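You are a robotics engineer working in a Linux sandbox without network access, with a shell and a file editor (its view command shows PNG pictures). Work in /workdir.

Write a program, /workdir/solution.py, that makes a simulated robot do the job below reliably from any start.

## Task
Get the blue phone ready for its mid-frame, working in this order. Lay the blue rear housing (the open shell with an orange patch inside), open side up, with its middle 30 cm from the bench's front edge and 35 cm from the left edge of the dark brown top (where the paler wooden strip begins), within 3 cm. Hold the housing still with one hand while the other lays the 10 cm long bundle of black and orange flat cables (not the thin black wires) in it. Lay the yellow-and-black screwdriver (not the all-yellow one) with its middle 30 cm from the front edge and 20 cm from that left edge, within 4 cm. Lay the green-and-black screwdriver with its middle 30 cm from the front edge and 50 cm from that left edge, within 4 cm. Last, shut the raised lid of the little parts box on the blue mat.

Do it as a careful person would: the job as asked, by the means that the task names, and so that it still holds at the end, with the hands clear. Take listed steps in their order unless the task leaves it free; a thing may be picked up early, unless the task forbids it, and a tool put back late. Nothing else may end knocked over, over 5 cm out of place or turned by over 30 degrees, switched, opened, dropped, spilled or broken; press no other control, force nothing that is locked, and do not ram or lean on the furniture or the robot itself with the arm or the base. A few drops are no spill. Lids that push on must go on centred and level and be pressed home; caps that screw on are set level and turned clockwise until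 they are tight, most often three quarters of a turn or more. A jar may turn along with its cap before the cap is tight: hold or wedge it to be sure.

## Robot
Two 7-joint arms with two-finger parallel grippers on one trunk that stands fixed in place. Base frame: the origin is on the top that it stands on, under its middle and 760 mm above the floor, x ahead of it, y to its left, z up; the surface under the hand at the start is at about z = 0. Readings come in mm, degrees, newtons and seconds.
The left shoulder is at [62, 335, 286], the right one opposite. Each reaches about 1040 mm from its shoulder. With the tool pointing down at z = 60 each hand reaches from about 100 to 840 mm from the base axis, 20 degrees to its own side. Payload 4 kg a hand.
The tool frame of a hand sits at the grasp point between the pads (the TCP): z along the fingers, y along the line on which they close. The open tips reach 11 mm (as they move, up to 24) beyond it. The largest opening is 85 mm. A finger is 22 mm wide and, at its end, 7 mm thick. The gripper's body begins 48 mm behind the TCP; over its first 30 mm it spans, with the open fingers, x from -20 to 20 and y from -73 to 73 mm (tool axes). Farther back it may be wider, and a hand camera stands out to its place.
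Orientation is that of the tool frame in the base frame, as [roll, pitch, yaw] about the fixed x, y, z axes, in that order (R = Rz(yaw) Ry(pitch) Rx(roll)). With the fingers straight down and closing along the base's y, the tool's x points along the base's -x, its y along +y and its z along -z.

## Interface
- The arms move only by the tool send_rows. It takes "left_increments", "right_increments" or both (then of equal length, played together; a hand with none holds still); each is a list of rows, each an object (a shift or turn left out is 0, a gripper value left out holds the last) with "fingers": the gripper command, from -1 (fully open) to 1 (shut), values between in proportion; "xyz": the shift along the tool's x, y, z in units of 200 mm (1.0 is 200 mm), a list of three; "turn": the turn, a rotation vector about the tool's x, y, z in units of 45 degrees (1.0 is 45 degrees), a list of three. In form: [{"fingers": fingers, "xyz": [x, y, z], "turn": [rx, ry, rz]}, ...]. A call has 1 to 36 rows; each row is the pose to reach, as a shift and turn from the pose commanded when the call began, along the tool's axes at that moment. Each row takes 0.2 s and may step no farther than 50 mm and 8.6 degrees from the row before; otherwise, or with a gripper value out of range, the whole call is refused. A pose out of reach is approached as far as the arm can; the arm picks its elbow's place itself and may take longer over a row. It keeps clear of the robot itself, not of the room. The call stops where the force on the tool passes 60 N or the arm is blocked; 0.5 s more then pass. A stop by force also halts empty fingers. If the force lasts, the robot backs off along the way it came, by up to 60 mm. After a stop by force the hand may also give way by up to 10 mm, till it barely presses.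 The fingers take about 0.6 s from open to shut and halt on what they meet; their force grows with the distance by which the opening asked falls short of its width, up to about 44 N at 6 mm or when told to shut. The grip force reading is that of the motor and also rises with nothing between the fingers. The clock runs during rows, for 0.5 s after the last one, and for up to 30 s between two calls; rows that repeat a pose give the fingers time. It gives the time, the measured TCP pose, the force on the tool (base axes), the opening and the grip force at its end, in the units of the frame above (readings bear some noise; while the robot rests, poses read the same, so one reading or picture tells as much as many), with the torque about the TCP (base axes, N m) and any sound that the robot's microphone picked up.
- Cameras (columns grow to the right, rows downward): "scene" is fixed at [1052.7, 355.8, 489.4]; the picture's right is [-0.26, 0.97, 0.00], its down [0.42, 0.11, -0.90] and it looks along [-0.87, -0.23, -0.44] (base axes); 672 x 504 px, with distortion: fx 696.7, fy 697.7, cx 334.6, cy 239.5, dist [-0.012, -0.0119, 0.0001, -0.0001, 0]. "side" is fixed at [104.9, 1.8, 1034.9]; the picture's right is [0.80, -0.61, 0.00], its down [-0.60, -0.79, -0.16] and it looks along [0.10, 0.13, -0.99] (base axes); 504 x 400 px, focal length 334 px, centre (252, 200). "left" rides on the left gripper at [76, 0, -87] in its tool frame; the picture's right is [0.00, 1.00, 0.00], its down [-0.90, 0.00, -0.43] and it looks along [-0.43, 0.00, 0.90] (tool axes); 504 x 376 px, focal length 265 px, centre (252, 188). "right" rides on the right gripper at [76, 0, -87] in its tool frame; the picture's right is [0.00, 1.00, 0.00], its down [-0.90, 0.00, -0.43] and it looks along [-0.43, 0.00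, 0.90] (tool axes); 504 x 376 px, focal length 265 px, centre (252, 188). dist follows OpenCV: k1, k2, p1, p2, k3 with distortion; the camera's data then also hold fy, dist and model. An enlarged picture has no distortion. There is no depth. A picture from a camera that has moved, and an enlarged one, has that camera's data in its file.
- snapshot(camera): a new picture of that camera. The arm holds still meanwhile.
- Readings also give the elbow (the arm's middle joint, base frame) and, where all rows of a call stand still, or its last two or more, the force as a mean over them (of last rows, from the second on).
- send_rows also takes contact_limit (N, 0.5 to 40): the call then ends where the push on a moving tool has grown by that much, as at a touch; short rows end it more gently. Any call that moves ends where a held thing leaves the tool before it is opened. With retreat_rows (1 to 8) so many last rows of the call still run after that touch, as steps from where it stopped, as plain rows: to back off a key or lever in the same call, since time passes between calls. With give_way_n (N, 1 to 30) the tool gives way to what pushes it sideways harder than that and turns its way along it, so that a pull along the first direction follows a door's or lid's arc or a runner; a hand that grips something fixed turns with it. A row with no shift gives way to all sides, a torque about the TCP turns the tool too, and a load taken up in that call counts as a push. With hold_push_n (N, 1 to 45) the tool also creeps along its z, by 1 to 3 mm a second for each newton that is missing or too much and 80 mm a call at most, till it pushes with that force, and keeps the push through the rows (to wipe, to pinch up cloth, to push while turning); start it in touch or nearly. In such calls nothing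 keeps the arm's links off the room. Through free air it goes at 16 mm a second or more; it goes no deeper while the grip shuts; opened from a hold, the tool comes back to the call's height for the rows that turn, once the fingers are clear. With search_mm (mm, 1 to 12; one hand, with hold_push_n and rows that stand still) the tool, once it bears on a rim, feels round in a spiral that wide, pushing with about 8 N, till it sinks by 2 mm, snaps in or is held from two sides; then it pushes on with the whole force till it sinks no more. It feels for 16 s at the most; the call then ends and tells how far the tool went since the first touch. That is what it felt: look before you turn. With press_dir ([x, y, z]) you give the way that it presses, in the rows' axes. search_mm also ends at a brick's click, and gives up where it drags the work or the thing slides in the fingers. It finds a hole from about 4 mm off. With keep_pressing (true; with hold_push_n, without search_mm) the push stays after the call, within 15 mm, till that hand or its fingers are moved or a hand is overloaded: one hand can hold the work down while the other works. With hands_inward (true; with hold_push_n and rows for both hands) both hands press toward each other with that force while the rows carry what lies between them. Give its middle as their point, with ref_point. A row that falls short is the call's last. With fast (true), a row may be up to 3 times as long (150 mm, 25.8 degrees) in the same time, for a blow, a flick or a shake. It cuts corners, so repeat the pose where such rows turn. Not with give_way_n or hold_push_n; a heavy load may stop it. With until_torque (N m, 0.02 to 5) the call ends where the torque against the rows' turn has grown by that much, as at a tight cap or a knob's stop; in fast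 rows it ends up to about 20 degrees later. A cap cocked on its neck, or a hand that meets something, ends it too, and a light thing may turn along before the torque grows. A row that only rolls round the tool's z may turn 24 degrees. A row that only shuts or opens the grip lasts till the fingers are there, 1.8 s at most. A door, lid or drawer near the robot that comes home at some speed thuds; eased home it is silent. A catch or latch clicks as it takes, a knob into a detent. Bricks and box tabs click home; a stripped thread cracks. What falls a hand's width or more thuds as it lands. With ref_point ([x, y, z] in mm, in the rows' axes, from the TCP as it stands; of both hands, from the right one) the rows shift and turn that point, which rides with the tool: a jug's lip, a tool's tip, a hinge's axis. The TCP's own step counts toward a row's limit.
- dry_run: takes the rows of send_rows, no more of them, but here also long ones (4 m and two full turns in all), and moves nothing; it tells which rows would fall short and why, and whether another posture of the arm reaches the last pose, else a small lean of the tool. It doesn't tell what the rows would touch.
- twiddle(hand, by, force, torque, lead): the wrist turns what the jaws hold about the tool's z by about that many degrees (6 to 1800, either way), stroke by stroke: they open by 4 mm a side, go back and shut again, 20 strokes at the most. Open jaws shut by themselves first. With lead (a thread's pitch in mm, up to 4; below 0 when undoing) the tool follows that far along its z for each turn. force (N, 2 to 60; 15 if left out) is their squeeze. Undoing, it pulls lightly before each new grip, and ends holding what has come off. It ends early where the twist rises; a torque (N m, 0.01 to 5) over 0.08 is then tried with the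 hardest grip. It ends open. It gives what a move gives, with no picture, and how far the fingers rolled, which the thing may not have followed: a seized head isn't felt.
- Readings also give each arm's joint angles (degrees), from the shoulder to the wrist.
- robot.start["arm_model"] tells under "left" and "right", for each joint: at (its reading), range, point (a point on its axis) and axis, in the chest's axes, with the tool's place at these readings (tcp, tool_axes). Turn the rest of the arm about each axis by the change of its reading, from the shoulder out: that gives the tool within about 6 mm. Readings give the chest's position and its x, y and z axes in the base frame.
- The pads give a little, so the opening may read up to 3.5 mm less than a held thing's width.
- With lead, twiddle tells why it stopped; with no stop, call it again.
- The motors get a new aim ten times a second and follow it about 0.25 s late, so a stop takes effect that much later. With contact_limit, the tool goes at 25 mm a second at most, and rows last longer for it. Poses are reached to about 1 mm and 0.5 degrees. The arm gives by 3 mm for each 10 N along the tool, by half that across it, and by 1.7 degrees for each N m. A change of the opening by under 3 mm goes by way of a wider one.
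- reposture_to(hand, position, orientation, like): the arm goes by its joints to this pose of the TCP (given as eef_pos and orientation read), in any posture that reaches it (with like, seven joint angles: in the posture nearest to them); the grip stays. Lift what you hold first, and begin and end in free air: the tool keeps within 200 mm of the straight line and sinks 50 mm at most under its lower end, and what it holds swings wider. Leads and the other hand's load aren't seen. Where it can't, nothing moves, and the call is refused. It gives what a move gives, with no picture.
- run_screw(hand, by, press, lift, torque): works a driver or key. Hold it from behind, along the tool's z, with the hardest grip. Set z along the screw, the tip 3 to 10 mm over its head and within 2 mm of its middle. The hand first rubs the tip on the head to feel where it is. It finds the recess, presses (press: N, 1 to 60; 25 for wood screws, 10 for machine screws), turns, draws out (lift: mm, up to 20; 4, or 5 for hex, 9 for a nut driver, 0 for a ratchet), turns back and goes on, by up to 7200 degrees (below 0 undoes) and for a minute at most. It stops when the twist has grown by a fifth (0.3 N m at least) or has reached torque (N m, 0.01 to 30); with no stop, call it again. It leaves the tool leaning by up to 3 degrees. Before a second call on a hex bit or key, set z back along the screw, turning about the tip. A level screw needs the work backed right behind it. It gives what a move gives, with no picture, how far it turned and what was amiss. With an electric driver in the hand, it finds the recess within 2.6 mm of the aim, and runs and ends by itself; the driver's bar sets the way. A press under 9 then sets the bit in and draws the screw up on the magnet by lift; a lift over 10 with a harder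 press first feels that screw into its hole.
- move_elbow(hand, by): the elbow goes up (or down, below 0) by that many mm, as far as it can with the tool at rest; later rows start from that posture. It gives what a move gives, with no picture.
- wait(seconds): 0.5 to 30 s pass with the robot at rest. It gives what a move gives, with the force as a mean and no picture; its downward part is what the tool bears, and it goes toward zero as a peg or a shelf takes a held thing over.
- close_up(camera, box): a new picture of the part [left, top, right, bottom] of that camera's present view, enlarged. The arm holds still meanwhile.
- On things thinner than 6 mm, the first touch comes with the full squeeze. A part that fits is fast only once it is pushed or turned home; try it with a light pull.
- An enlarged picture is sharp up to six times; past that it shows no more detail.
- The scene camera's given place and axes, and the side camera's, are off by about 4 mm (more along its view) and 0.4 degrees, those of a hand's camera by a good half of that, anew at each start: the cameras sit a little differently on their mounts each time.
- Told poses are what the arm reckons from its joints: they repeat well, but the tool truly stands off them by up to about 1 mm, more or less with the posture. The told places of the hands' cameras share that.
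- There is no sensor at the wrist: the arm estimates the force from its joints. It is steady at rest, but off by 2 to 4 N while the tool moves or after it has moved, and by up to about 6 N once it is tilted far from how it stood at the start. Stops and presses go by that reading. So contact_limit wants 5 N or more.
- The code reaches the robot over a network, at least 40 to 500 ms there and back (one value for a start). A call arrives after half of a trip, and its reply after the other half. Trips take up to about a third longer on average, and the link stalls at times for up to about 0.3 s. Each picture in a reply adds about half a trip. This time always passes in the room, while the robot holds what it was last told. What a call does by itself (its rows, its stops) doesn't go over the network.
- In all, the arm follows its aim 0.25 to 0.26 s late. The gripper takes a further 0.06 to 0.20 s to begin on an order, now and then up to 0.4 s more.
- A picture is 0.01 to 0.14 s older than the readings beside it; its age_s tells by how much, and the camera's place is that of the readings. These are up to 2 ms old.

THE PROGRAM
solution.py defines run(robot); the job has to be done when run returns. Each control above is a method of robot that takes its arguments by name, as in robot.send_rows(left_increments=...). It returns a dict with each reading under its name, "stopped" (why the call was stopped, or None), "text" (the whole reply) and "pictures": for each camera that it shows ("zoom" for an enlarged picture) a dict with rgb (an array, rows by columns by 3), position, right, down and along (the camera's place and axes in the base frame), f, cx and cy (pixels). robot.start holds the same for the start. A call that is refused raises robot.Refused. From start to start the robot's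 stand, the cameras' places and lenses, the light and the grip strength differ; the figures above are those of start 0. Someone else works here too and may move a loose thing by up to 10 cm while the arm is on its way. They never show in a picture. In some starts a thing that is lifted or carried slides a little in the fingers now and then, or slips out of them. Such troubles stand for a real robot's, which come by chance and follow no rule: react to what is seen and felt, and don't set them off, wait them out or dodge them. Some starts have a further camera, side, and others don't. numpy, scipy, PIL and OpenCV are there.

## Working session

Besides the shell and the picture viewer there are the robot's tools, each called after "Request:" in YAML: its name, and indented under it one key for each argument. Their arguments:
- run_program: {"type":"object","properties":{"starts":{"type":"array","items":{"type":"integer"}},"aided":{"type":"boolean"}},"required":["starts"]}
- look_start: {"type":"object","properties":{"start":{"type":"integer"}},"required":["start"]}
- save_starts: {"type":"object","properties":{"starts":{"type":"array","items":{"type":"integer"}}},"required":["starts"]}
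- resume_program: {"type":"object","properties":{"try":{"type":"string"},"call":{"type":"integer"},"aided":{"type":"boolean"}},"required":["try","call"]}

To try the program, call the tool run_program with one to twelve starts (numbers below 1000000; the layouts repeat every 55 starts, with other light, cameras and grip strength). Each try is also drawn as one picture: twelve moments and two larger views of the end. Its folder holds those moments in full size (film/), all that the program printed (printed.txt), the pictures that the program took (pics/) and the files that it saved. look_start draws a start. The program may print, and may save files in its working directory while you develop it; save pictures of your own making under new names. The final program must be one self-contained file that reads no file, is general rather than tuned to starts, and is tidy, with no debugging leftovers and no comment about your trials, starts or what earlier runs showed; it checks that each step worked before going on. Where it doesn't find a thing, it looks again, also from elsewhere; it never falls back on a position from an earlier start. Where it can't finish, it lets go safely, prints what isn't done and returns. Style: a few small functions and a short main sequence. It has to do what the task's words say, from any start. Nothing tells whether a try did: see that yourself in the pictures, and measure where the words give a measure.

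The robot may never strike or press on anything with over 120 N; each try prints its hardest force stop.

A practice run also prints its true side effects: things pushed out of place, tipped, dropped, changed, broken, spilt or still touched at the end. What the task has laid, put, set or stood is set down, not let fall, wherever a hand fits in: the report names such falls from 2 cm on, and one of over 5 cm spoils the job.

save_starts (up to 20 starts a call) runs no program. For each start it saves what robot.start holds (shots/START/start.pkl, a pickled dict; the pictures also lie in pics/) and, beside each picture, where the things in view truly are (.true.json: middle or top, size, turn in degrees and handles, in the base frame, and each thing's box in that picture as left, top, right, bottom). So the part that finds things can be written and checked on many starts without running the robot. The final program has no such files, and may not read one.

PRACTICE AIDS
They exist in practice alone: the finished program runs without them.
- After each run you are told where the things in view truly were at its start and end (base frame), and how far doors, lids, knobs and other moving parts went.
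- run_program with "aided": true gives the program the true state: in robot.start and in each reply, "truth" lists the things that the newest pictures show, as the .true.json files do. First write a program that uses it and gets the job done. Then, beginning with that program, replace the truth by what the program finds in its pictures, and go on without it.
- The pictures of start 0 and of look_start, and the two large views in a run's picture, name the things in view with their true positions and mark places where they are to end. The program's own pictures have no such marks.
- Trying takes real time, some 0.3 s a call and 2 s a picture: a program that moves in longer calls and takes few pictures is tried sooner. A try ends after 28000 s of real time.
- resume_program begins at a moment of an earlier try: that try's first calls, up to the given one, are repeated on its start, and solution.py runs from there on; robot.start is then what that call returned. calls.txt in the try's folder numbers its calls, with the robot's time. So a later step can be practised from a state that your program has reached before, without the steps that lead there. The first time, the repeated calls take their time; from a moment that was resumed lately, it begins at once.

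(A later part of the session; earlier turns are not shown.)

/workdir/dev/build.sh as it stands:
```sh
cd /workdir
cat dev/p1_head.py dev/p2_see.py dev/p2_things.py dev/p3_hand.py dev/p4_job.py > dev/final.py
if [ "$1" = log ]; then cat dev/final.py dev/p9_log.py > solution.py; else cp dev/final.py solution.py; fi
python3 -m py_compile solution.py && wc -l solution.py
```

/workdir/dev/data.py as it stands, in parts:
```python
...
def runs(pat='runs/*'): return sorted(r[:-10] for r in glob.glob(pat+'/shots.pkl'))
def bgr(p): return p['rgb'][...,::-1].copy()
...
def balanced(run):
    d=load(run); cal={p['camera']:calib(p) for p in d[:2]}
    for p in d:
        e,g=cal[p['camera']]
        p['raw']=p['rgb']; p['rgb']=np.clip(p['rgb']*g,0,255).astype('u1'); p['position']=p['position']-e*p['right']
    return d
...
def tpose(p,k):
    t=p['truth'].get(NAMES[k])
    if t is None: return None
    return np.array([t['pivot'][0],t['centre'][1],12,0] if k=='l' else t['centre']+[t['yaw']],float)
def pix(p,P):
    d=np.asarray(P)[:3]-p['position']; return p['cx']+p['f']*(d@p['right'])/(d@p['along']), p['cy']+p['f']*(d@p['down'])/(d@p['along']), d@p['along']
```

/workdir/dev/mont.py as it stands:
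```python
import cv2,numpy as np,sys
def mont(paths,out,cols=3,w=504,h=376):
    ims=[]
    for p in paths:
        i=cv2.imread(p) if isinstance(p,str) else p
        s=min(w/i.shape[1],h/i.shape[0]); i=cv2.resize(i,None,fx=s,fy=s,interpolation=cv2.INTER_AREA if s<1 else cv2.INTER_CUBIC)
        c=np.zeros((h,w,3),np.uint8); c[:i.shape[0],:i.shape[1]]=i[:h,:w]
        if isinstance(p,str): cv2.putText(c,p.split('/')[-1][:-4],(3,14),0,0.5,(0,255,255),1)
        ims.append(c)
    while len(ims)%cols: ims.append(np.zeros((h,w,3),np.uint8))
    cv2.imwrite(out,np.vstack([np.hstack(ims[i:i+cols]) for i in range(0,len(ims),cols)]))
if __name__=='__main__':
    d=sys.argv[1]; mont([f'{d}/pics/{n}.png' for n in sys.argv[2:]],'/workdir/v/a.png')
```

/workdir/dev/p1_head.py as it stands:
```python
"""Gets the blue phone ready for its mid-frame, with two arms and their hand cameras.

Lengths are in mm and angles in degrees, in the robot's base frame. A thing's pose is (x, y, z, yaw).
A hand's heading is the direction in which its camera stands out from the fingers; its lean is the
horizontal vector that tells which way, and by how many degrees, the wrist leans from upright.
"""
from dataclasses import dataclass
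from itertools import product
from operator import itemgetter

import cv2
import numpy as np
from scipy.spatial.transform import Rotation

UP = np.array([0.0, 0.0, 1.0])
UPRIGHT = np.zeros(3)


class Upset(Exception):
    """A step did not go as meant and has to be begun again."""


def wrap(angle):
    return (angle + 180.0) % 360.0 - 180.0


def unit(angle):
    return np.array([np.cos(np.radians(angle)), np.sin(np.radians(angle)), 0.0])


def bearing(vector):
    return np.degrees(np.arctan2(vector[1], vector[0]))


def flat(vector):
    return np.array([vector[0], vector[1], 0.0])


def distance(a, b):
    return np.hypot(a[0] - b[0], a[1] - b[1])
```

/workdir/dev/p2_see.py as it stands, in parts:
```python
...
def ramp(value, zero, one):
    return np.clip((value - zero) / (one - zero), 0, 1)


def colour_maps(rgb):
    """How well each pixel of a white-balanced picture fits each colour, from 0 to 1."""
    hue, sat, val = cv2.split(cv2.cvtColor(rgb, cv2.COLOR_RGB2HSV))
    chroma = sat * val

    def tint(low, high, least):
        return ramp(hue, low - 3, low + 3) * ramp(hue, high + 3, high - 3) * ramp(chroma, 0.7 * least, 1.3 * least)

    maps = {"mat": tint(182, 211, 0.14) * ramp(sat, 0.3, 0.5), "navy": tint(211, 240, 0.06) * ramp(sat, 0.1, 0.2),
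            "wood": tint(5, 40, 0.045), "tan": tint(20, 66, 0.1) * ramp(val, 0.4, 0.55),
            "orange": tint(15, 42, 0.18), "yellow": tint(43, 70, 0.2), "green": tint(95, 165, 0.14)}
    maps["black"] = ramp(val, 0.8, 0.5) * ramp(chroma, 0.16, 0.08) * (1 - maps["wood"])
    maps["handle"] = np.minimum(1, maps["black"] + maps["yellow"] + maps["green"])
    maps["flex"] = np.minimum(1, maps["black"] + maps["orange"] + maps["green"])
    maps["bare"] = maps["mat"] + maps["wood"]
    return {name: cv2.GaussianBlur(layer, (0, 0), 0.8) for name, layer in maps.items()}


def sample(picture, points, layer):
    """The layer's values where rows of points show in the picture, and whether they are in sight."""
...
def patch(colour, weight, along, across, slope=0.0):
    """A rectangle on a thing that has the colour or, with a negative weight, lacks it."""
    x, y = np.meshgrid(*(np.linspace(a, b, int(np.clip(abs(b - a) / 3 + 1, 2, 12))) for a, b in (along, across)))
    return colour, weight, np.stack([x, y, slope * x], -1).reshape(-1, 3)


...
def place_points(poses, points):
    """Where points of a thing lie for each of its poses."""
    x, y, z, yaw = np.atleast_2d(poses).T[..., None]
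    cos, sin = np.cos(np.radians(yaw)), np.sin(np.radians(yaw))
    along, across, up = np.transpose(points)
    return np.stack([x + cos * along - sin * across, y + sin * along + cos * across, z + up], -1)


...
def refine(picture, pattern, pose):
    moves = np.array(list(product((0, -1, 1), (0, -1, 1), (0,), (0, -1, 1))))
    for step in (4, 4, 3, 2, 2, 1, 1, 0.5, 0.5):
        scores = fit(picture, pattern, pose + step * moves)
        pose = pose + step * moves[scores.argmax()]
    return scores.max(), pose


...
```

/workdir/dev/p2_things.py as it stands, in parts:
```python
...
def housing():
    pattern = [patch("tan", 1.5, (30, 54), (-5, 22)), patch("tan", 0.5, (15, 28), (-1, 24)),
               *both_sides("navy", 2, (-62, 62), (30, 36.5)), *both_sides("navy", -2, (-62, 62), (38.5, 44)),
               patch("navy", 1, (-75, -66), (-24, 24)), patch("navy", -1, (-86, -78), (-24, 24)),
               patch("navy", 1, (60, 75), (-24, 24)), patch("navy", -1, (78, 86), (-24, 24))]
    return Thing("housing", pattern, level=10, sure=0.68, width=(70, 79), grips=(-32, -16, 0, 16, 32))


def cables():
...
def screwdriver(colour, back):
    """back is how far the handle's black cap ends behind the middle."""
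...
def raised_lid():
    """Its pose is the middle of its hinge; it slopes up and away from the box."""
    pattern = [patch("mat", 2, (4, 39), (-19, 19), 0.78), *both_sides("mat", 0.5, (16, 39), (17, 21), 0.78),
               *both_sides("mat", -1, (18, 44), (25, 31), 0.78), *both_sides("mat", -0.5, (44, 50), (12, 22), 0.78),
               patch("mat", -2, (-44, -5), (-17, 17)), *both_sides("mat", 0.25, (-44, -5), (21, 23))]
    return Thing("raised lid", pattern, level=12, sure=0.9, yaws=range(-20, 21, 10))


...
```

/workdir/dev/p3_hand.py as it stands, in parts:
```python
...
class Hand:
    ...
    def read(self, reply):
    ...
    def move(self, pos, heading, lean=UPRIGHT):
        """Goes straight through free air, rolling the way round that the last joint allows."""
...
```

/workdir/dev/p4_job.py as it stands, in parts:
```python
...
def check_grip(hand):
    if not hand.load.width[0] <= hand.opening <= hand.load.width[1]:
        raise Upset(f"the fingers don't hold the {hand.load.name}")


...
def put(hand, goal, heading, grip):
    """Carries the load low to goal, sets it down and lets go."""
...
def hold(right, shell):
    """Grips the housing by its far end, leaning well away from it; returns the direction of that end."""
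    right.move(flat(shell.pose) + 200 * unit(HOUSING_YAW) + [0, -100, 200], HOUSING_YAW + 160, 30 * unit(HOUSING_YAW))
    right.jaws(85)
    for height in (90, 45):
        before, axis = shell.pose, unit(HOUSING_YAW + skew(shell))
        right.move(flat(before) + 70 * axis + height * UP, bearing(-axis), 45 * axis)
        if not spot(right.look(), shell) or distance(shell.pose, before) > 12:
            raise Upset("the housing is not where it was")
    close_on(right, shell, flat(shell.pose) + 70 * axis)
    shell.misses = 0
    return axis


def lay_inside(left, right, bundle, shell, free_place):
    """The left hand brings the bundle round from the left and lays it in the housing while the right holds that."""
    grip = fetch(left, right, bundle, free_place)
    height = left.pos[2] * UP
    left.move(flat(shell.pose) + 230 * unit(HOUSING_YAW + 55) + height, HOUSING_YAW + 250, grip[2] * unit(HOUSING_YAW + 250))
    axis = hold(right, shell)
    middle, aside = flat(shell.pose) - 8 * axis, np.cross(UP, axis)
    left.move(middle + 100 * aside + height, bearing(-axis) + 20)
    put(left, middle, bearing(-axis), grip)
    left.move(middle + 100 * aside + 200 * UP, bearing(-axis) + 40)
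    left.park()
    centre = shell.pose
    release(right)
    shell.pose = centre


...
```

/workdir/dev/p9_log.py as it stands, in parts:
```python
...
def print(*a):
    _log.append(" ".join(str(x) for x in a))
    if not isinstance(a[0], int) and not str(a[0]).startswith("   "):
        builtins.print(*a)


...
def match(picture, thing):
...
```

```bash
cd /workdir; for s in 4 6; do echo == $s; grep -n -B8 -A3 "^Trouble" runs/011_start$s/log.txt | sed -e 's/ q \[[^]]*\]//' | cut -c1-200; done
```

```text
== 4
67-      truth flex cable bundle [421.0, 204.0, 49.0] 54.0 8
68-      match housing 0.90  [244.  58. 345.] err 3.0 -0.9 0.0
69-53 112s R [311.3, 39.7, 44.1] [180, -45, 165] F [-1, -1, 0] w 85.2
70-54 snapshot right
71-      match housing 0.87  [247.  57. -15.] err 6.1 -1.3 0.0
72-55 118s R [314.2, 39.1, 15.5] [180, -45, 165] F [-1, -1, 1] w 85.2 touch
73-56 119s R [313.9, 39.0, 19.3] [180, -45, 165] F [-1, 0, -1] w 85.2
74-57 122s R [316.1, 39.1, 24.6] [180, -45, 165] F [1, -2, 11] w 0.0
75:Trouble: the fingers don't hold the housing
76-58 124s R [316.1, 39.1, 24.6] [180, -45, 165] F [1, -2, 11] w 0.0
77-59 128s L [418.4, 209.5, 30.5] [180, 0, -125] F [0, 0, 1] w 26.0 touch
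78-60 130s L [418.4, 209.4, 30.4] [180, 0, -125] F [0, 0, 0] w 44.4
--
139-107 235s R [307.7, 40.2, 44.8] [180, -45, 164] F [-3, 1, 0] w 85.2
140-108 snapshot right
141-      match housing 0.89  [241.  58. 345.] err 3.1 -2.0 0.0
142-109 240s R [310.0, 39.5, 15.4] [-180, -45, 164] F [-2, 0, 0] w 85.2 touch
143-110 241s R [308.2, 38.7, 18.5] [180, -45, 164] F [-2, 1, -1] w 85.2
144-111 243s R [308.2, 39.0, 19.8] [180, -45, 164] F [0, 0, 2] w 74.0
145-112 246s L [261.3, 156.3, 64.2] [-180, 0, -176] F [2, 1, 0] w 24.8
146-113 249s L [231.2, 53.8, 63.6] [180, 0, 164] F [1, 1, 0] w 24.8 stopped in row 6 (right hand): the held thing left the tool; the commanded pose is now the measured one
147:Trouble: stopped in row 6 (right hand): the held thing left the tool; the commanded pose is now the measured one
148-114 250s R [311.4, 38.7, 24.7] [180, -45, 164] F [0, 0, 8] w 0.0
149-115 255s L [231.1, 54.1, 31.6] [180, 0, 164] F [-2, -1, 3] w 24.8 touch
150-116 256s L [231.0, 54.1, 31.5] [180, 0, 164] F [-1, -1, 1] w 44.4
--
195-      match cable b 0.88  [221.  70.   2.] err -0.5 0.3 3.5
196-151 341s L [221.1, 77.6, 59.7] [180, 0, 2] F [2, 1, 1] w 85.2
197-152 343s L [221.2, 77.6, 59.8] [180, 0, 2] F [2, 0, 0] w 44.8
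198-153 snapshot left
199-      match cable b 0.86  [220.  70.   0.] err -1.4 -0.3 2.5
200-154 347s L [219.3, 76.2, 29.6] [180, 0, 2] F [1, 1, 2] w 44.8 touch
201-155 348s L [220.1, 77.9, 32.6] [180, 0, 2] F [0, 1, -1] w 44.8
202-156 350s L [219.2, 78.1, 34.0] [180, 0, 2] F [-1, 0, 6] w 0.0
203:Trouble: the fingers don't hold the cable bundle
204-157 352s R [300.9, -169.1, 300.1] [180, 0, 30] F [0, 1, 0] w 85.2
205-158 354s L [219.3, 78.2, 34.2] [180, 0, 2] F [1, 0, -1] w 44.4
206-159 356s L [219.4, 77.3, 108.1] [-180, 0, 2] F [0, 0, -3] w 44.4
--
337-258 587s R [461.6, 74.7, 60.5] [-180, 0, -6] F [0, 0, 1] w 38.4
338-259 snapshot right
339-      match green-a 0.96  [475.  73. 354.] err -0.1 1.7 0.0
340-260 592s R [461.6, 74.5, 25.9] [-180, 0, -6] F [0, -1, 3] w 38.8 touch
341-261 593s R [461.2, 74.4, 29.1] [-180, 0, -6] F [-1, 1, -1] w 38.4
342-262 595s R [461.2, 74.5, 29.3] [-180, 0, -6] F [0, 1, 1] w 16.8
343-263 597s R [461.2, 74.6, 65.6] [-180, 0, -6] F [0, 1, 0] w 16.8
344-264 600s R [228.3, -96.0, 65.5] [180, 0, 15] F [1, 0, 0] w 6.0
345:Trouble: the fingers don't hold the green-and-black screwdriver
346-265 602s R [228.6, -95.9, 65.5] [180, 0, 15] F [0, 1, 1] w 0.0
347-266 603s R [228.6, -95.9, 65.5] [180, 0, 15] F [0, 1, 1] w 0.0
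348-267 605s R [228.6, -95.9, 65.5] [180, 0, 15] F [0, 1, 0] w 38.0
== 6
63-      truth flex cable bundle [323.0, 248.0, 47.0] 53.0 9
64-      match housing 0.93  [146. 105. 346.] err 4.3 0.9 0.5
65-50 103s R [214.5, 86.8, 45.4] [180, -45, 166] F [-2, -1, 0] w 85.2
66-51 snapshot right
67-      match housing 0.93  [147. 105. 345.] err 5.1 0.9 0.0
68-52 108s R [214.6, 86.9, 15.1] [180, -45, 166] F [-2, 1, 0] w 85.2 touch
69-53 109s R [214.8, 87.7, 18.6] [180, -45, 166] F [-2, 1, -2] w 85.2
70-54 110s R [217.1, 85.6, 24.2] [180, -45, 166] F [-2, -1, 4] w 0.0 stopped in row 4 (right hand): the held thing left the tool; the commanded pose is now the measured one
71:Trouble: stopped in row 4 (right hand): the held thing left the tool; the commanded pose is now the measured one
72-55 112s R [217.2, 85.6, 24.2] [180, -45, 166] F [-2, -1, 4] w 0.0
73-56 116s L [318.9, 253.4, 30.8] [180, 0, -125] F [0, 0, 2] w 26.4 touch
74-57 118s L [318.9, 253.4, 30.8] [180, 0, -125] F [0, 0, 2] w 44.0
```

```bash
cd /workdir; cat > dev/off.py <<'E'
import sys,time; sys.path.insert(0,'/workdir/dev')
from data import *
from mont import mont
exec(''.join(open('/workdir/dev/'+f).read() for f in ('p1_head.py','p2_see.py','p2_things.py')))
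def things(): return dict(h=housing(),c=cables(),y=screwdriver('yellow',61),g=screwdriver('green',67),l=raised_lid())
def prep(p):
    q=dict(p); q['rgb']=np.float32(p['rgb']/255)
    q['colours']=colour_maps(q['rgb'])
    row,col=np.indices(q['rgb'].shape[:2])
    q['clear']=np.float32((row<205)|((row<340)&(abs(col-p['cx'])<p['f']*(p['opening']/2-1)/125)))
    return q
def draw(p,pat,pose,text=''):
    im=bgr(p)
    if pose is not None:
      for c,w,pts in pat:
        for P in place_points(pose,pts)[0]:
            u,v,_=pix(p,P); cv2.circle(im,(int(u),int(v)),0,(0,255,0) if w>0 else (255,0,255),-1)
    cv2.putText(im,text,(5,370),0,.6,(0,255,255),2)
    return im
def parts(q,pat,pose):
    out=[]
    for colour,w,pts in pat:
        value,seen=sample(q,place_points(pose,pts),q['colours'][colour]); out.append(f"{colour}{w:+g}:{value.mean():.2f}/{seen.mean():.1f}")
    return ' '.join(out)
def shot(run,call): return [p for p in balanced('/workdir/runs/'+run) if p['call']==call][0]
E
python3 - <<'E'
import sys; sys.path.insert(0,'dev')
from off import *
D={p['call']:p for p in balanced('runs/011_start3')}
h=housing(); ims=[]
for c in (49,51,67,197,220,199):
    p=D[c]; q=prep(p); t=tpose(p,'h'); t[2]=10
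    s,pose=refine(q,h.pattern,t)
    print(c,s,pose.round(1),t,parts(q,h.pattern,pose))
    ims.append(draw(p,h.pattern,pose,f'{c} {s:.2f}'))
mont(ims,'v/a.png',cols=3)
E
```

```text
49 0.862487590647125 [140.5 106.5  10.  -13.5] [136. 107.  10. -15.] tan+1.5:0.86/1.0 tan+0.5:0.98/1.0 navy+2:0.85/1.0 navy+2:0.55/1.0 navy-2:0.02/1.0 navy-2:0.00/1.0 navy+1:0.92/1.0 navy-1:0.00/1.0 navy+1:0.77/1.0 navy-1:0.00/1.0
51 0.837803047989821 [140.5 107.   10.  -16. ] [136. 107.  10. -15.] tan+1.5:0.74/1.0 tan+0.5:0.73/1.0 navy+2:0.75/1.0 navy+2:0.66/1.0 navy-2:0.00/1.0 navy-2:0.00/1.0 navy+1:0.76/1.0 navy-1:0.00/1.0 navy+1:0.74/1.0 navy-1:0.00/1.0
67 0.481977830063793 [100.   91.   10.   12.5] [99. 89. 10. 12.] tan+1.5:0.00/1.0 tan+0.5:0.01/1.0 navy+2:0.45/1.0 navy+2:0.64/1.0 navy-2:0.02/1.0 navy-2:0.05/1.0 navy+1:0.90/1.0 navy-1:0.02/1.0 navy+1:0.48/1.0 navy-1:0.00/1.0
197 0.4785390550785881 [133.5 108.5  10.  166. ] [133. 108.  10. 165.] tan+1.5:0.00/1.0 tan+0.5:0.00/1.0 navy+2:0.42/1.0 navy+2:0.81/1.0 navy-2:0.01/1.0 navy-2:0.06/1.0 navy+1:0.86/1.0 navy-1:0.00/1.0 navy+1:0.33/1.0 navy-1:0.00/1.0
220 0.5228872629026438 [138.5 107.5  10.  163.5] [133. 108.  10. 165.] tan+1.5:0.01/1.0 tan+0.5:0.01/1.0 navy+2:0.43/1.0 navy+2:0.84/1.0 navy-2:0.01/1.0 navy-2:0.02/1.0 navy+1:0.69/1.0 navy-1:0.00/1.0 navy+1:0.65/1.0 navy-1:0.01/1.0
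199 0.7939360719076545 [135.  107.5  10.  164.5] [133. 108.  10. 165.] tan+1.5:0.74/1.0 tan+0.5:0.99/1.0 navy+2:0.65/1.0 navy+2:0.64/0.5 navy-2:0.02/1.0 navy-2:0.01/0.5 navy+1:0.86/1.0 navy-1:0.00/1.0 navy+1:0.59/0.7 navy-1:0.00/0.7
```

View /workdir/v/a.png

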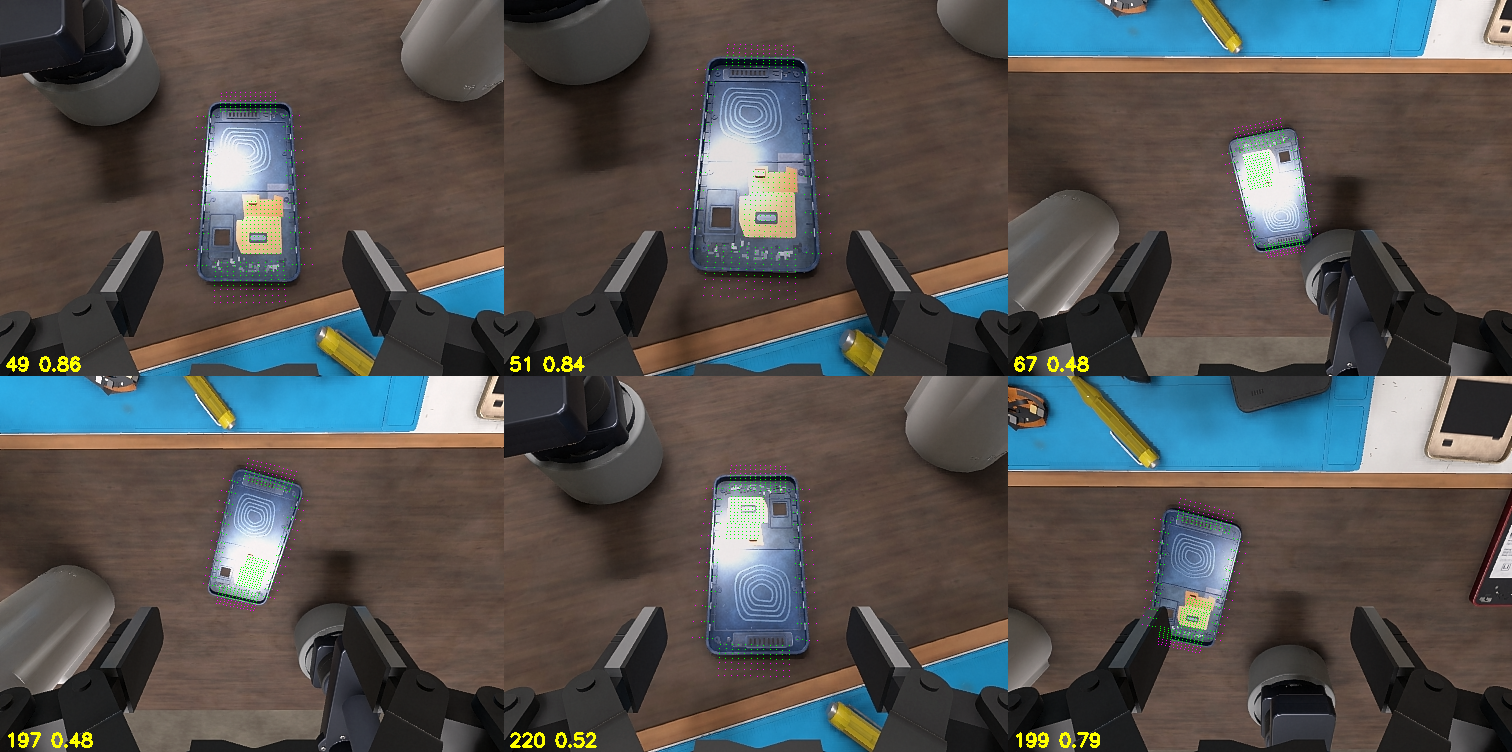

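```bash
cd /workdir; cat > dev/evalm.py <<'E'
import sys; sys.path.insert(0,'/workdir/dev')
from off import *
from multiprocessing import Pool
def one(a):
    run,k=a; th=things()[k]; R=[]
    for p in balanced(run)[2:]:
        if not p['truth']: continue
        q=prep(p); s,pose=match(q,th); t=tpose(p,k)
        if k=='l' and t is not None and p['truth'][NAMES[k]]['now']<100: t=None
        vis=False; e=None
        if t is not None:
            u,v,z=pix(p,t); vis=abs(u-252)<170 and 25<v<190 and z<400 and t[2]<25
            if pose is not None:
                d=pose-t; e=(d[:2]@unit(t[3])[:2],d[:2]@unit(t[3]+90)[:2],wrap(d[3]) if k!='h' else wrap(2*d[3])/2,z,abs(wrap(d[3]))>90,t[2])
        ok=e is not None and np.hypot(e[0],e[1])<15+max(0,t[2]-15)*1.5 and abs(e[2])<15
        R.append((s,ok,vis,e,(run,p['call']),pose))
    return R
if __name__=='__main__':
    rs=[r for pat in sys.argv[2:] for r in runs(pat)]
    for k in sys.argv[1]:
        th=things()[k]; t0=time.time()
        with Pool(2) as P: R=sum(P.map(one,[(r,k) for r in rs]),[])
        print(k,len(R),'pics, time %.0f'%(time.time()-t0))
        good=sorted([r for r in R if r[1] and r[2]],key=lambda r:r[0]); bad=sorted([r for r in R if not r[1] and r[5] is not None],key=lambda r:-r[0]); miss=[r for r in R if r[2] and not r[1]]
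        print('  true scores',len(good),np.percentile([r[0] for r in good],[0,5,25,50,100]).round(2),' missed',len(miss),[(r[4][0][5:],r[4][1]) for r in miss[:6]],'flipped',sum(r[3][4] for r in good))
        print('  false top',[(round(float(r[0]),2),r[4][0][5:],r[4][1]) for r in bad[:6]])
        for lo,hi in ((0,170),(170,260),(260,500)):
            E=np.array([r[3][:3] for r in R if r[1] and r[0]>th.sure-.1 and lo<=r[3][3]<hi and r[3][5]<25])
            if len(E): print('  depth',lo,hi,len(E),'mean',E.mean(0).round(1),'sd',E.std(0).round(1),'max',abs(E).max(0).round(1))
        ims=[]
        for r in good[:4]+miss[:4]+bad[:4]:
            p=shot(r[4][0][5:],r[4][1]); ims.append(draw(p,th.pattern,r[5],f"{r[0]:.2f} {r[1]} {r[4][0][5:]} {r[4][1]}"))
        mont(ims,f'v/{k}.png',cols=4)
E
ls -d runs/*/shots.pkl | xargs -n1 dirname | tr '\n' ' '; export OMP_NUM_THREADS=1; time python3 dev/evalm.py h 'runs/*'
```

```text
runs/006_start0 runs/006_start1 runs/006_start2 runs/007_start0 runs/007_start1 runs/008_start11 runs/008_start2 runs/008_start3 runs/008_start4 runs/008_start5 runs/008_start8 runs/011_start3 runs/011_start4 runs/011_start6 h 405 pics, time 141
  true scores 152 [0.67 0.74 0.8  0.86 0.95]  missed 8 [('011_start3', 177), ('011_start3', 197), ('011_start3', 220), ('011_start3', 232), ('011_start3', 254), ('011_start3', 266)] flipped 2
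  false top [(0.59, '007_start1', 13), (0.59, '006_start1', 13), (0.58, '011_start3', 254), (0.58, '011_start3', 220), (0.57, '008_start2', 157), (0.57, '011_start3', 289)]
  depth 0 170 30 mean [ 0.4 -0.5 -0.6] sd [2.9 1.  0.6] max [5.8 3.3 2. ]
  depth 170 260 95 mean [1.2 0.1 0.1] sd [2.7 1.7 0.8] max [8.  7.6 2. ]
  depth 260 500 112 mean [2.1 1.1 0.2] sd [4.1 3.3 1.1] max [13.6  9.4  4. ]
real	2m26.866s
user	3m47.531s
sys	0m20.740s
```

```bash
cd /workdir; python3 - <<'E'
import re
s=open('dev/p2_see.py').read()
s=s.replace('''    maps["bare"] = maps["mat"] + maps["wood"]
''','''    maps["bare"] = maps["mat"] + maps["wood"]
    maps["tan"] = np.maximum(maps["tan"], 0.6 * ramp(rgb.min(2), 0.8, 0.92))      # glare washes it out
''')
open('dev/p2_see.py','w').write(s)
E
export OMP_NUM_THREADS=1; time python3 dev/evalm.py h 'runs/*'
```

```text
h 405 pics, time 160
  true scores 160 [0.73 0.75 0.82 0.86 0.95]  missed 0 [] flipped 0
  false top [(0.61, '008_start4', 60), (0.6, '011_start4', 300), (0.59, '007_start1', 13), (0.59, '006_start1', 13), (0.57, '008_start2', 157), (0.56, '011_start4', 92)]
  depth 0 170 30 mean [ 0.6 -0.5 -0.6] sd [3.  1.  0.6] max [8.  3.3 2. ]
  depth 170 260 98 mean [1.  0.1 0.1] sd [2.9 1.7 0.8] max [8.  7.6 2. ]
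  depth 260 500 120 mean [1.9 1.1 0.2] sd [4.  3.2 1. ] max [13.6  9.4  4. ]
real	2m43.497s
user	4m36.367s
sys	0m26.029s
```

View /workdir/v/h.png

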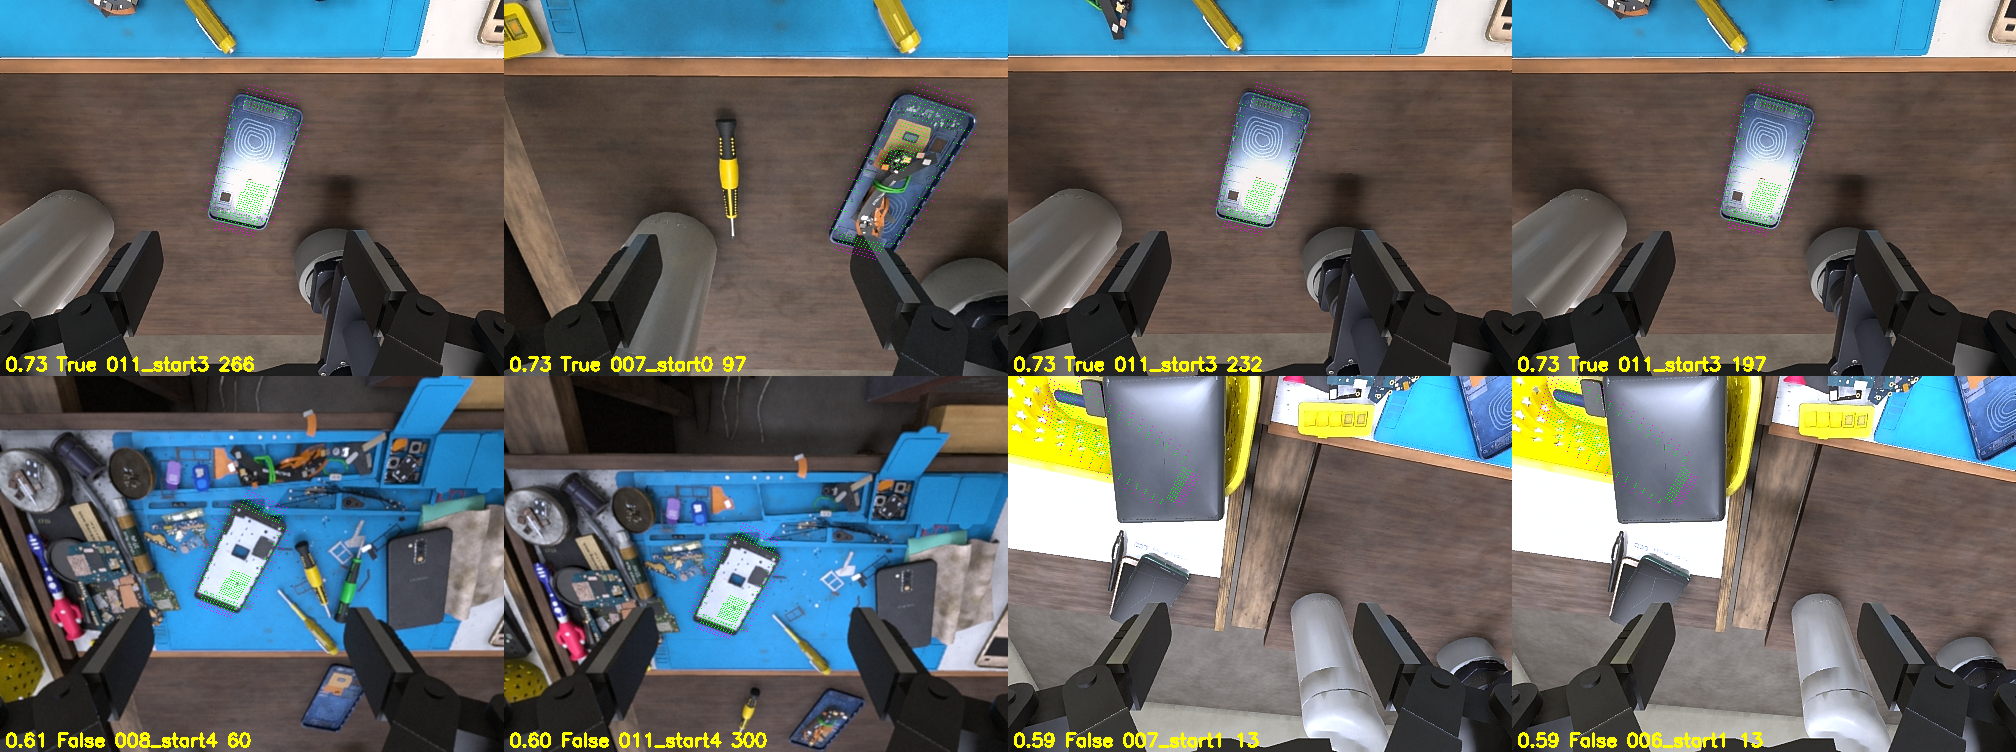

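```bash
cd /workdir; python3 - <<'E'
s=open('dev/p2_things.py').read()
s=s.replace('''patch("tan", 0.5, (15, 28), (-1, 24)),
''','''patch("tan", 0.5, (15, 28), (-1, 24)),
               patch("navy", 1.5, (-62, 10), (-28, 28)),
''')
open('dev/p2_things.py','w').write(s)
E
export OMP_NUM_THREADS=1; time python3 dev/evalm.py h 'runs/*'
```

```text
h 405 pics, time 182
  true scores 160 [0.69 0.73 0.79 0.85 0.94]  missed 0 [] flipped 0
  false top [(0.61, '007_start1', 13), (0.6, '006_start1', 13), (0.56, '011_start4', 300), (0.56, '011_start4', 16), (0.56, '008_start4', 14), (0.55, '011_start4', 92)]
  depth 0 170 30 mean [ 0.2 -0.5 -0.6] sd [2.9 1.  0.6] max [6.1 3.3 2. ]
  depth 170 260 98 mean [0.7 0.1 0.1] sd [2.8 1.7 0.8] max [8.  7.7 2. ]
  depth 260 500 111 mean [1.3 0.7 0.1] sd [3.9 3.  0.9] max [13.6  9.6  3.5]
real	3m4.592s
user	5m8.144s
sys	0m43.602s
```

View /workdir/v/h.png

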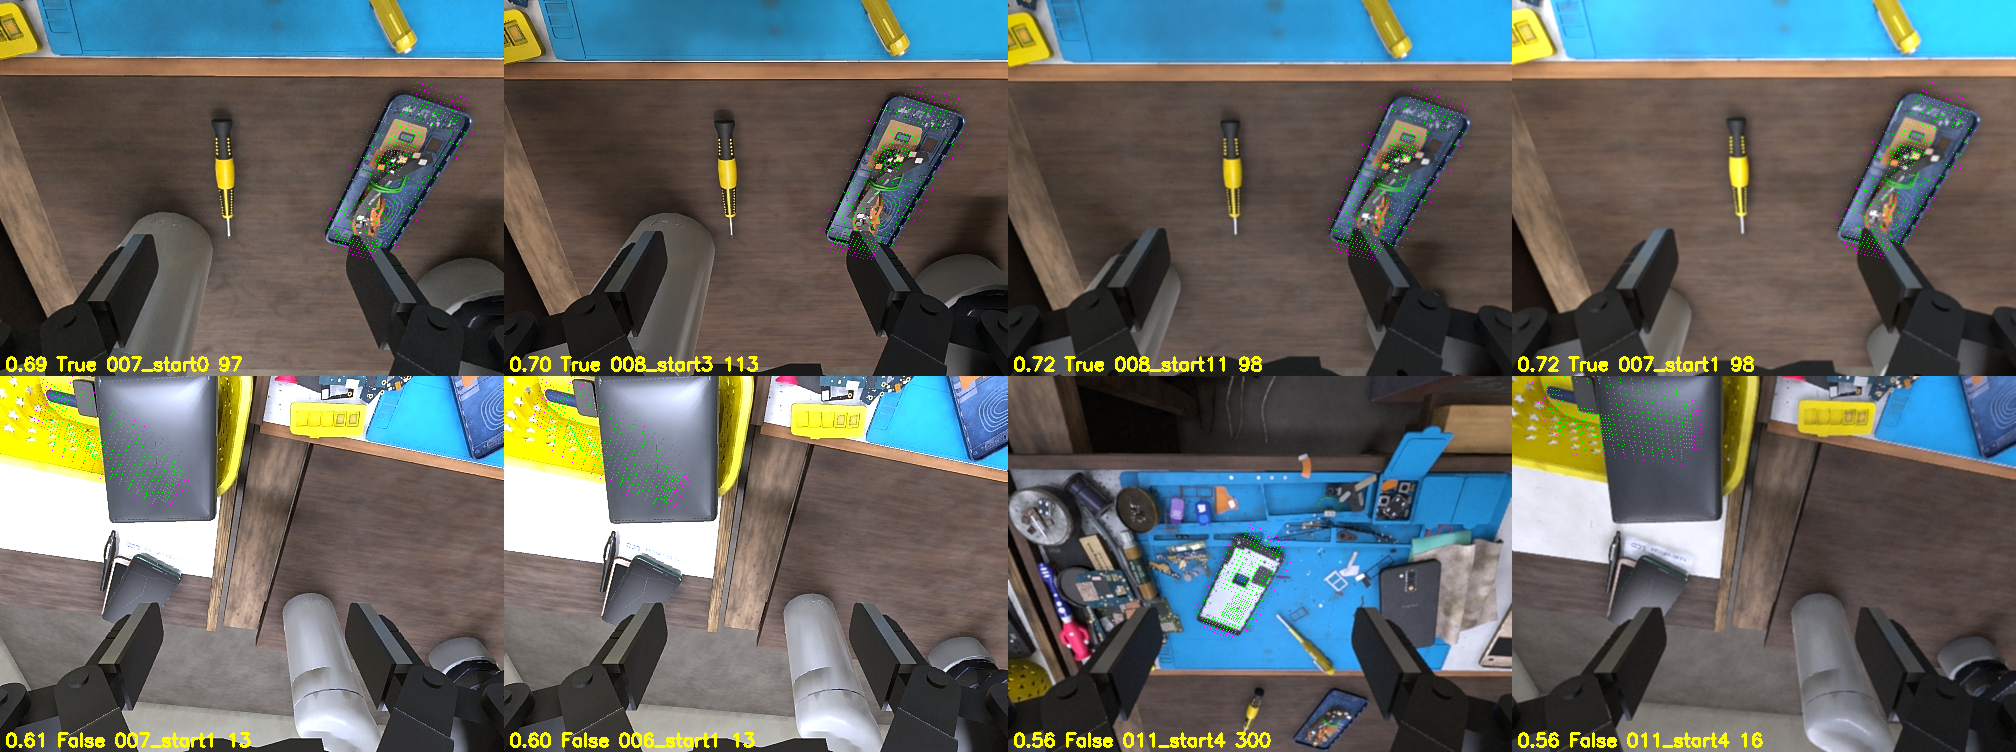

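```bash
cd /workdir; grep -v snapshot runs/011_start6/log.txt | sed -e 's/ q \[[^]]*\]//' | cut -c1-150 | sed -n '62,135p'
```

```text
58 119s L [318.3, 252.6, 109.8] [-180, 0, -125] F [-2, 2, 0] w 44.0
59 126s L [376.0, 513.4, 288.3] [180, 0, 21] F [-2, 1, 2] w 44.0
60 127s L [380.7, 530.1, 299.6] [-180, 0, 30] F [-2, 0, 0] w 44.0
61 129s R [217.2, 85.6, 24.2] [180, -45, 166] F [-4, 1, -1] w 0.0
62 131s R [217.1, 85.5, 24.4] [180, -45, 166] F [-3, 1, -2] w 85.2
63 132s R [216.9, 85.4, 110.1] [-180, -45, 166] F [-1, 0, -1] w 85.2
64 139s R [284.6, -122.5, 263.4] [-172, 3, 56] F [-1, 2, 1] w 85.2
65 141s R [299.9, -169.7, 299.6] [180, 0, 30] F [0, 2, 2] w 85.2
66 144s R [168.3, 104.9, 200.6] [180, 0, 0] F [0, 1, 0] w 85.2
      truth blue rear housing [123.0, 110.0, 4.0] -25.0 0
      truth flex cable bundle [323.0, 248.0, 10.0] 52.0 4
      match housing 0.78  [124. 110. 336.] err 1.2 0.8 0.5
68 148s R [301.3, -170.9, 299.6] [-180, 0, 30] F [0, 2, 2] w 85.2
69 151s L [337.9, 253.0, 170.2] [-180, 0, 0] F [-2, 2, -1] w 44.0
70 153s L [338.1, 253.2, 170.2] [-180, 0, 0] F [-3, 2, 0] w 85.2
      match cable b 0.83  [321. 247.  56.] err -2.2 0.5 4.0
72 156s L [316.5, 250.7, 109.2] [-180, 0, 56] F [-2, 0, 2] w 85.2
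      match cable b 0.88  [320. 245.  56.] err -4.7 0.4 4.0
74 158s L [313.6, 248.7, 60.1] [180, 0, 56] F [-2, 0, 1] w 85.2
75 160s L [313.7, 248.6, 60.1] [180, 0, 56] F [-2, 0, 2] w 44.0
      match cable b 0.87  [321. 245.  54.] err -3.8 -0.5 2.5
77 164s L [315.3, 248.6, 23.9] [180, 0, 56] F [-2, 1, 2] w 44.0 touch
78 165s L [315.4, 248.8, 26.9] [180, 0, 56] F [-2, 1, 1] w 44.0
79 167s L [315.5, 248.8, 26.8] [180, 0, 56] F [-2, 1, 1] w 27.3
80 168s L [315.5, 248.6, 62.9] [180, 0, 56] F [-2, 2, 0] w 26.7
81 175s L [303.1, 256.7, 62.2] [179, 0, -91] F [-3, 2, 0] w 26.7
82 177s L [301.2, 257.2, 63.7] [178, 0, -125] F [-2, 2, 2] w 26.0
83 184s R [317.1, -40.9, 199.6] [-169, -28, 142] F [0, 1, -1] w 85.2
84 186s R [187.9, 81.7, 90.3] [180, -45, 156] F [-2, 1, -2] w 85.2
      truth flex cable bundle [295.0, 262.0, 41.0] -134.0 3
      match housing 0.92  [127. 109. 335.] err 3.9 0.7 0.0
86 188s R [191.0, 79.3, 45.3] [-180, -45, 155] F [-1, -1, 0] w 85.2
      match housing 0.92  [127. 108. 335.] err 4.6 0.5 0.0
88 193s R [190.8, 79.3, 14.7] [-180, -45, 155] F [-3, -2, 0] w 85.2 touch
89 194s R [190.2, 78.8, 18.3] [-180, -45, 155] F [-3, 0, -2] w 85.2
90 196s R [190.5, 79.1, 18.8] [180, -45, 155] F [-2, 0, -1] w 74.1
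91 200s L [162.0, 202.6, 63.4] [167, -12, 176] F [-1, 2, 0] w 26.0
92 202s L [117.4, 105.2, 62.9] [176, -3, 155] F [-2, 1, 0] w 26.0
93 206s L [116.7, 106.0, 31.0] [176, -3, 155] F [-3, 0, 2] w 26.0 touch
94 207s L [116.8, 106.0, 31.0] [176, -3, 155] F [0, 0, 0] w 44.0
95 209s L [116.2, 106.2, 110.1] [177, -2, 155] F [-3, 0, 0] w 44.0
96 211s L [162.8, 202.8, 200.0] [180, 0, -165] F [-2, 0, 1] w 44.0
97 218s L [326.3, 447.5, 275.0] [180, 0, -19] F [-2, 2, 0] w 44.0
98 221s L [379.7, 529.4, 300.7] [180, 0, 30] F [-1, 0, 0] w 44.0
99 223s R [191.1, 78.6, 23.9] [180, -45, 155] F [-1, 0, 0] w 85.2
100 225s R [190.2, 78.8, 108.1] [180, -45, 155] F [-2, -2, -1] w 85.2
101 232s R [175.8, 98.6, 174.9] [-169, 5, 42] F [-2, 1, -1] w 85.2
102 234s R [169.8, 104.9, 200.1] [-180, 0, 0] F [1, 1, 0] w 85.2
      truth blue rear housing [99.0, 117.0, 4.0] -42.0 0
      truth flex cable bundle [115.0, 113.0, 9.0] 146.0 4
      match housing 0.75  [101. 117. 318.] err 1.8 1.0 0.5
      match cable b 0.80  [114. 114. 148.] err 1.4 -0.4 2.0
104 237s R [120.9, 116.6, 170.1] [180, 0, 0] F [0, 2, 1] w 85.2
      match housing 0.80  [100. 117. 318.] err 0.7 0.8 0.0
106 244s R [75.9, 137.8, 110.4] [-180, 0, 138] F [-1, -1, -1] w 85.2
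      match housing 0.81  [ 99. 117. 318.] err 0.1 0.5 0.0
108 246s R [75.8, 138.6, 49.1] [-180, 0, 138] F [0, 0, 2] w 85.2
      match housing 0.78  [ 97. 119. 318.] err -2.2 0.2 0.0
110 251s R [73.8, 139.6, 10.8] [180, 0, 138] F [-2, 2, 1] w 85.2 touch
111 252s R [74.2, 140.2, 15.5] [180, 0, 138] F [0, 2, 1] w 85.2
112 253s R [73.7, 140.0, 16.0] [180, 0, 138] F [-1, 1, -1] w 74.7
113 255s R [73.6, 140.8, 51.9] [180, 0, 138] F [0, 0, 0] w 74.7
114 261s R [167.3, 97.7, 51.4] [180, 0, -10] F [-2, 2, 1] w 74.7
115 262s R [171.3, 97.4, 52.3] [-180, 0, -15] F [0, 2, 0] w 74.7
116 267s R [170.7, 96.4, 15.8] [-180, 0, -15] F [0, 2, 2] w 74.7 touch
117 269s R [170.7, 96.4, 15.8] [-180, 0, -15] F [-2, 2, 0] w 85.2
118 270s R [170.8, 95.7, 110.6] [-180, 0, -15] F [0, 1, 0] w 85.2
119 272s R [171.1, 105.0, 199.7] [-180, 0, 0] F [0, 1, 0] w 85.2
      truth blue rear housing [137.0, 105.0, 4.0] 165.0 0
      truth flex cable bundle [122.0, 101.0, 9.0] -7.0 4
      match housing 0.77  [138. 105. 165.] err -1.2 -0.1 0.0
      match cable b 0.82  [119. 102.  -3.] err -3.0 0.6 4.0
121 276s R [419.7, 189.6, 229.0] [180, 0, 0] F [0, 0, 2] w 85.2
      match yellow- 0.90  [371. 166. 204.] err -0.7 -1.0 0.5
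```

```bash
cd /workdir; python3 - <<'E'
s=open('dev/p4_job.py').read()
s=s.replace('''        right.move(flat(before) + 70 * axis + height * UP, bearing(-axis), 45 * axis)''','''        right.move(flat(before) + 52 * axis + height * UP, bearing(-axis), 55 * axis)''')
s=s.replace('''flat(shell.pose) + 70 * axis)
    shell.misses''','''flat(shell.pose) + 52 * axis)
    shell.misses''')
s=s.replace('''    left.move(middle + 100 * aside + height, bearing(-axis) + 20)
    put(''','''    left.move(middle + 100 * aside + height, bearing(-axis) + 20)
    right.read(right.robot.wait(seconds=0.5))
    check_grip(right)
    put(''')
open('dev/p4_job.py','w').write(s)
E
sh dev/build.sh log
```

```text
775 solution.py
```

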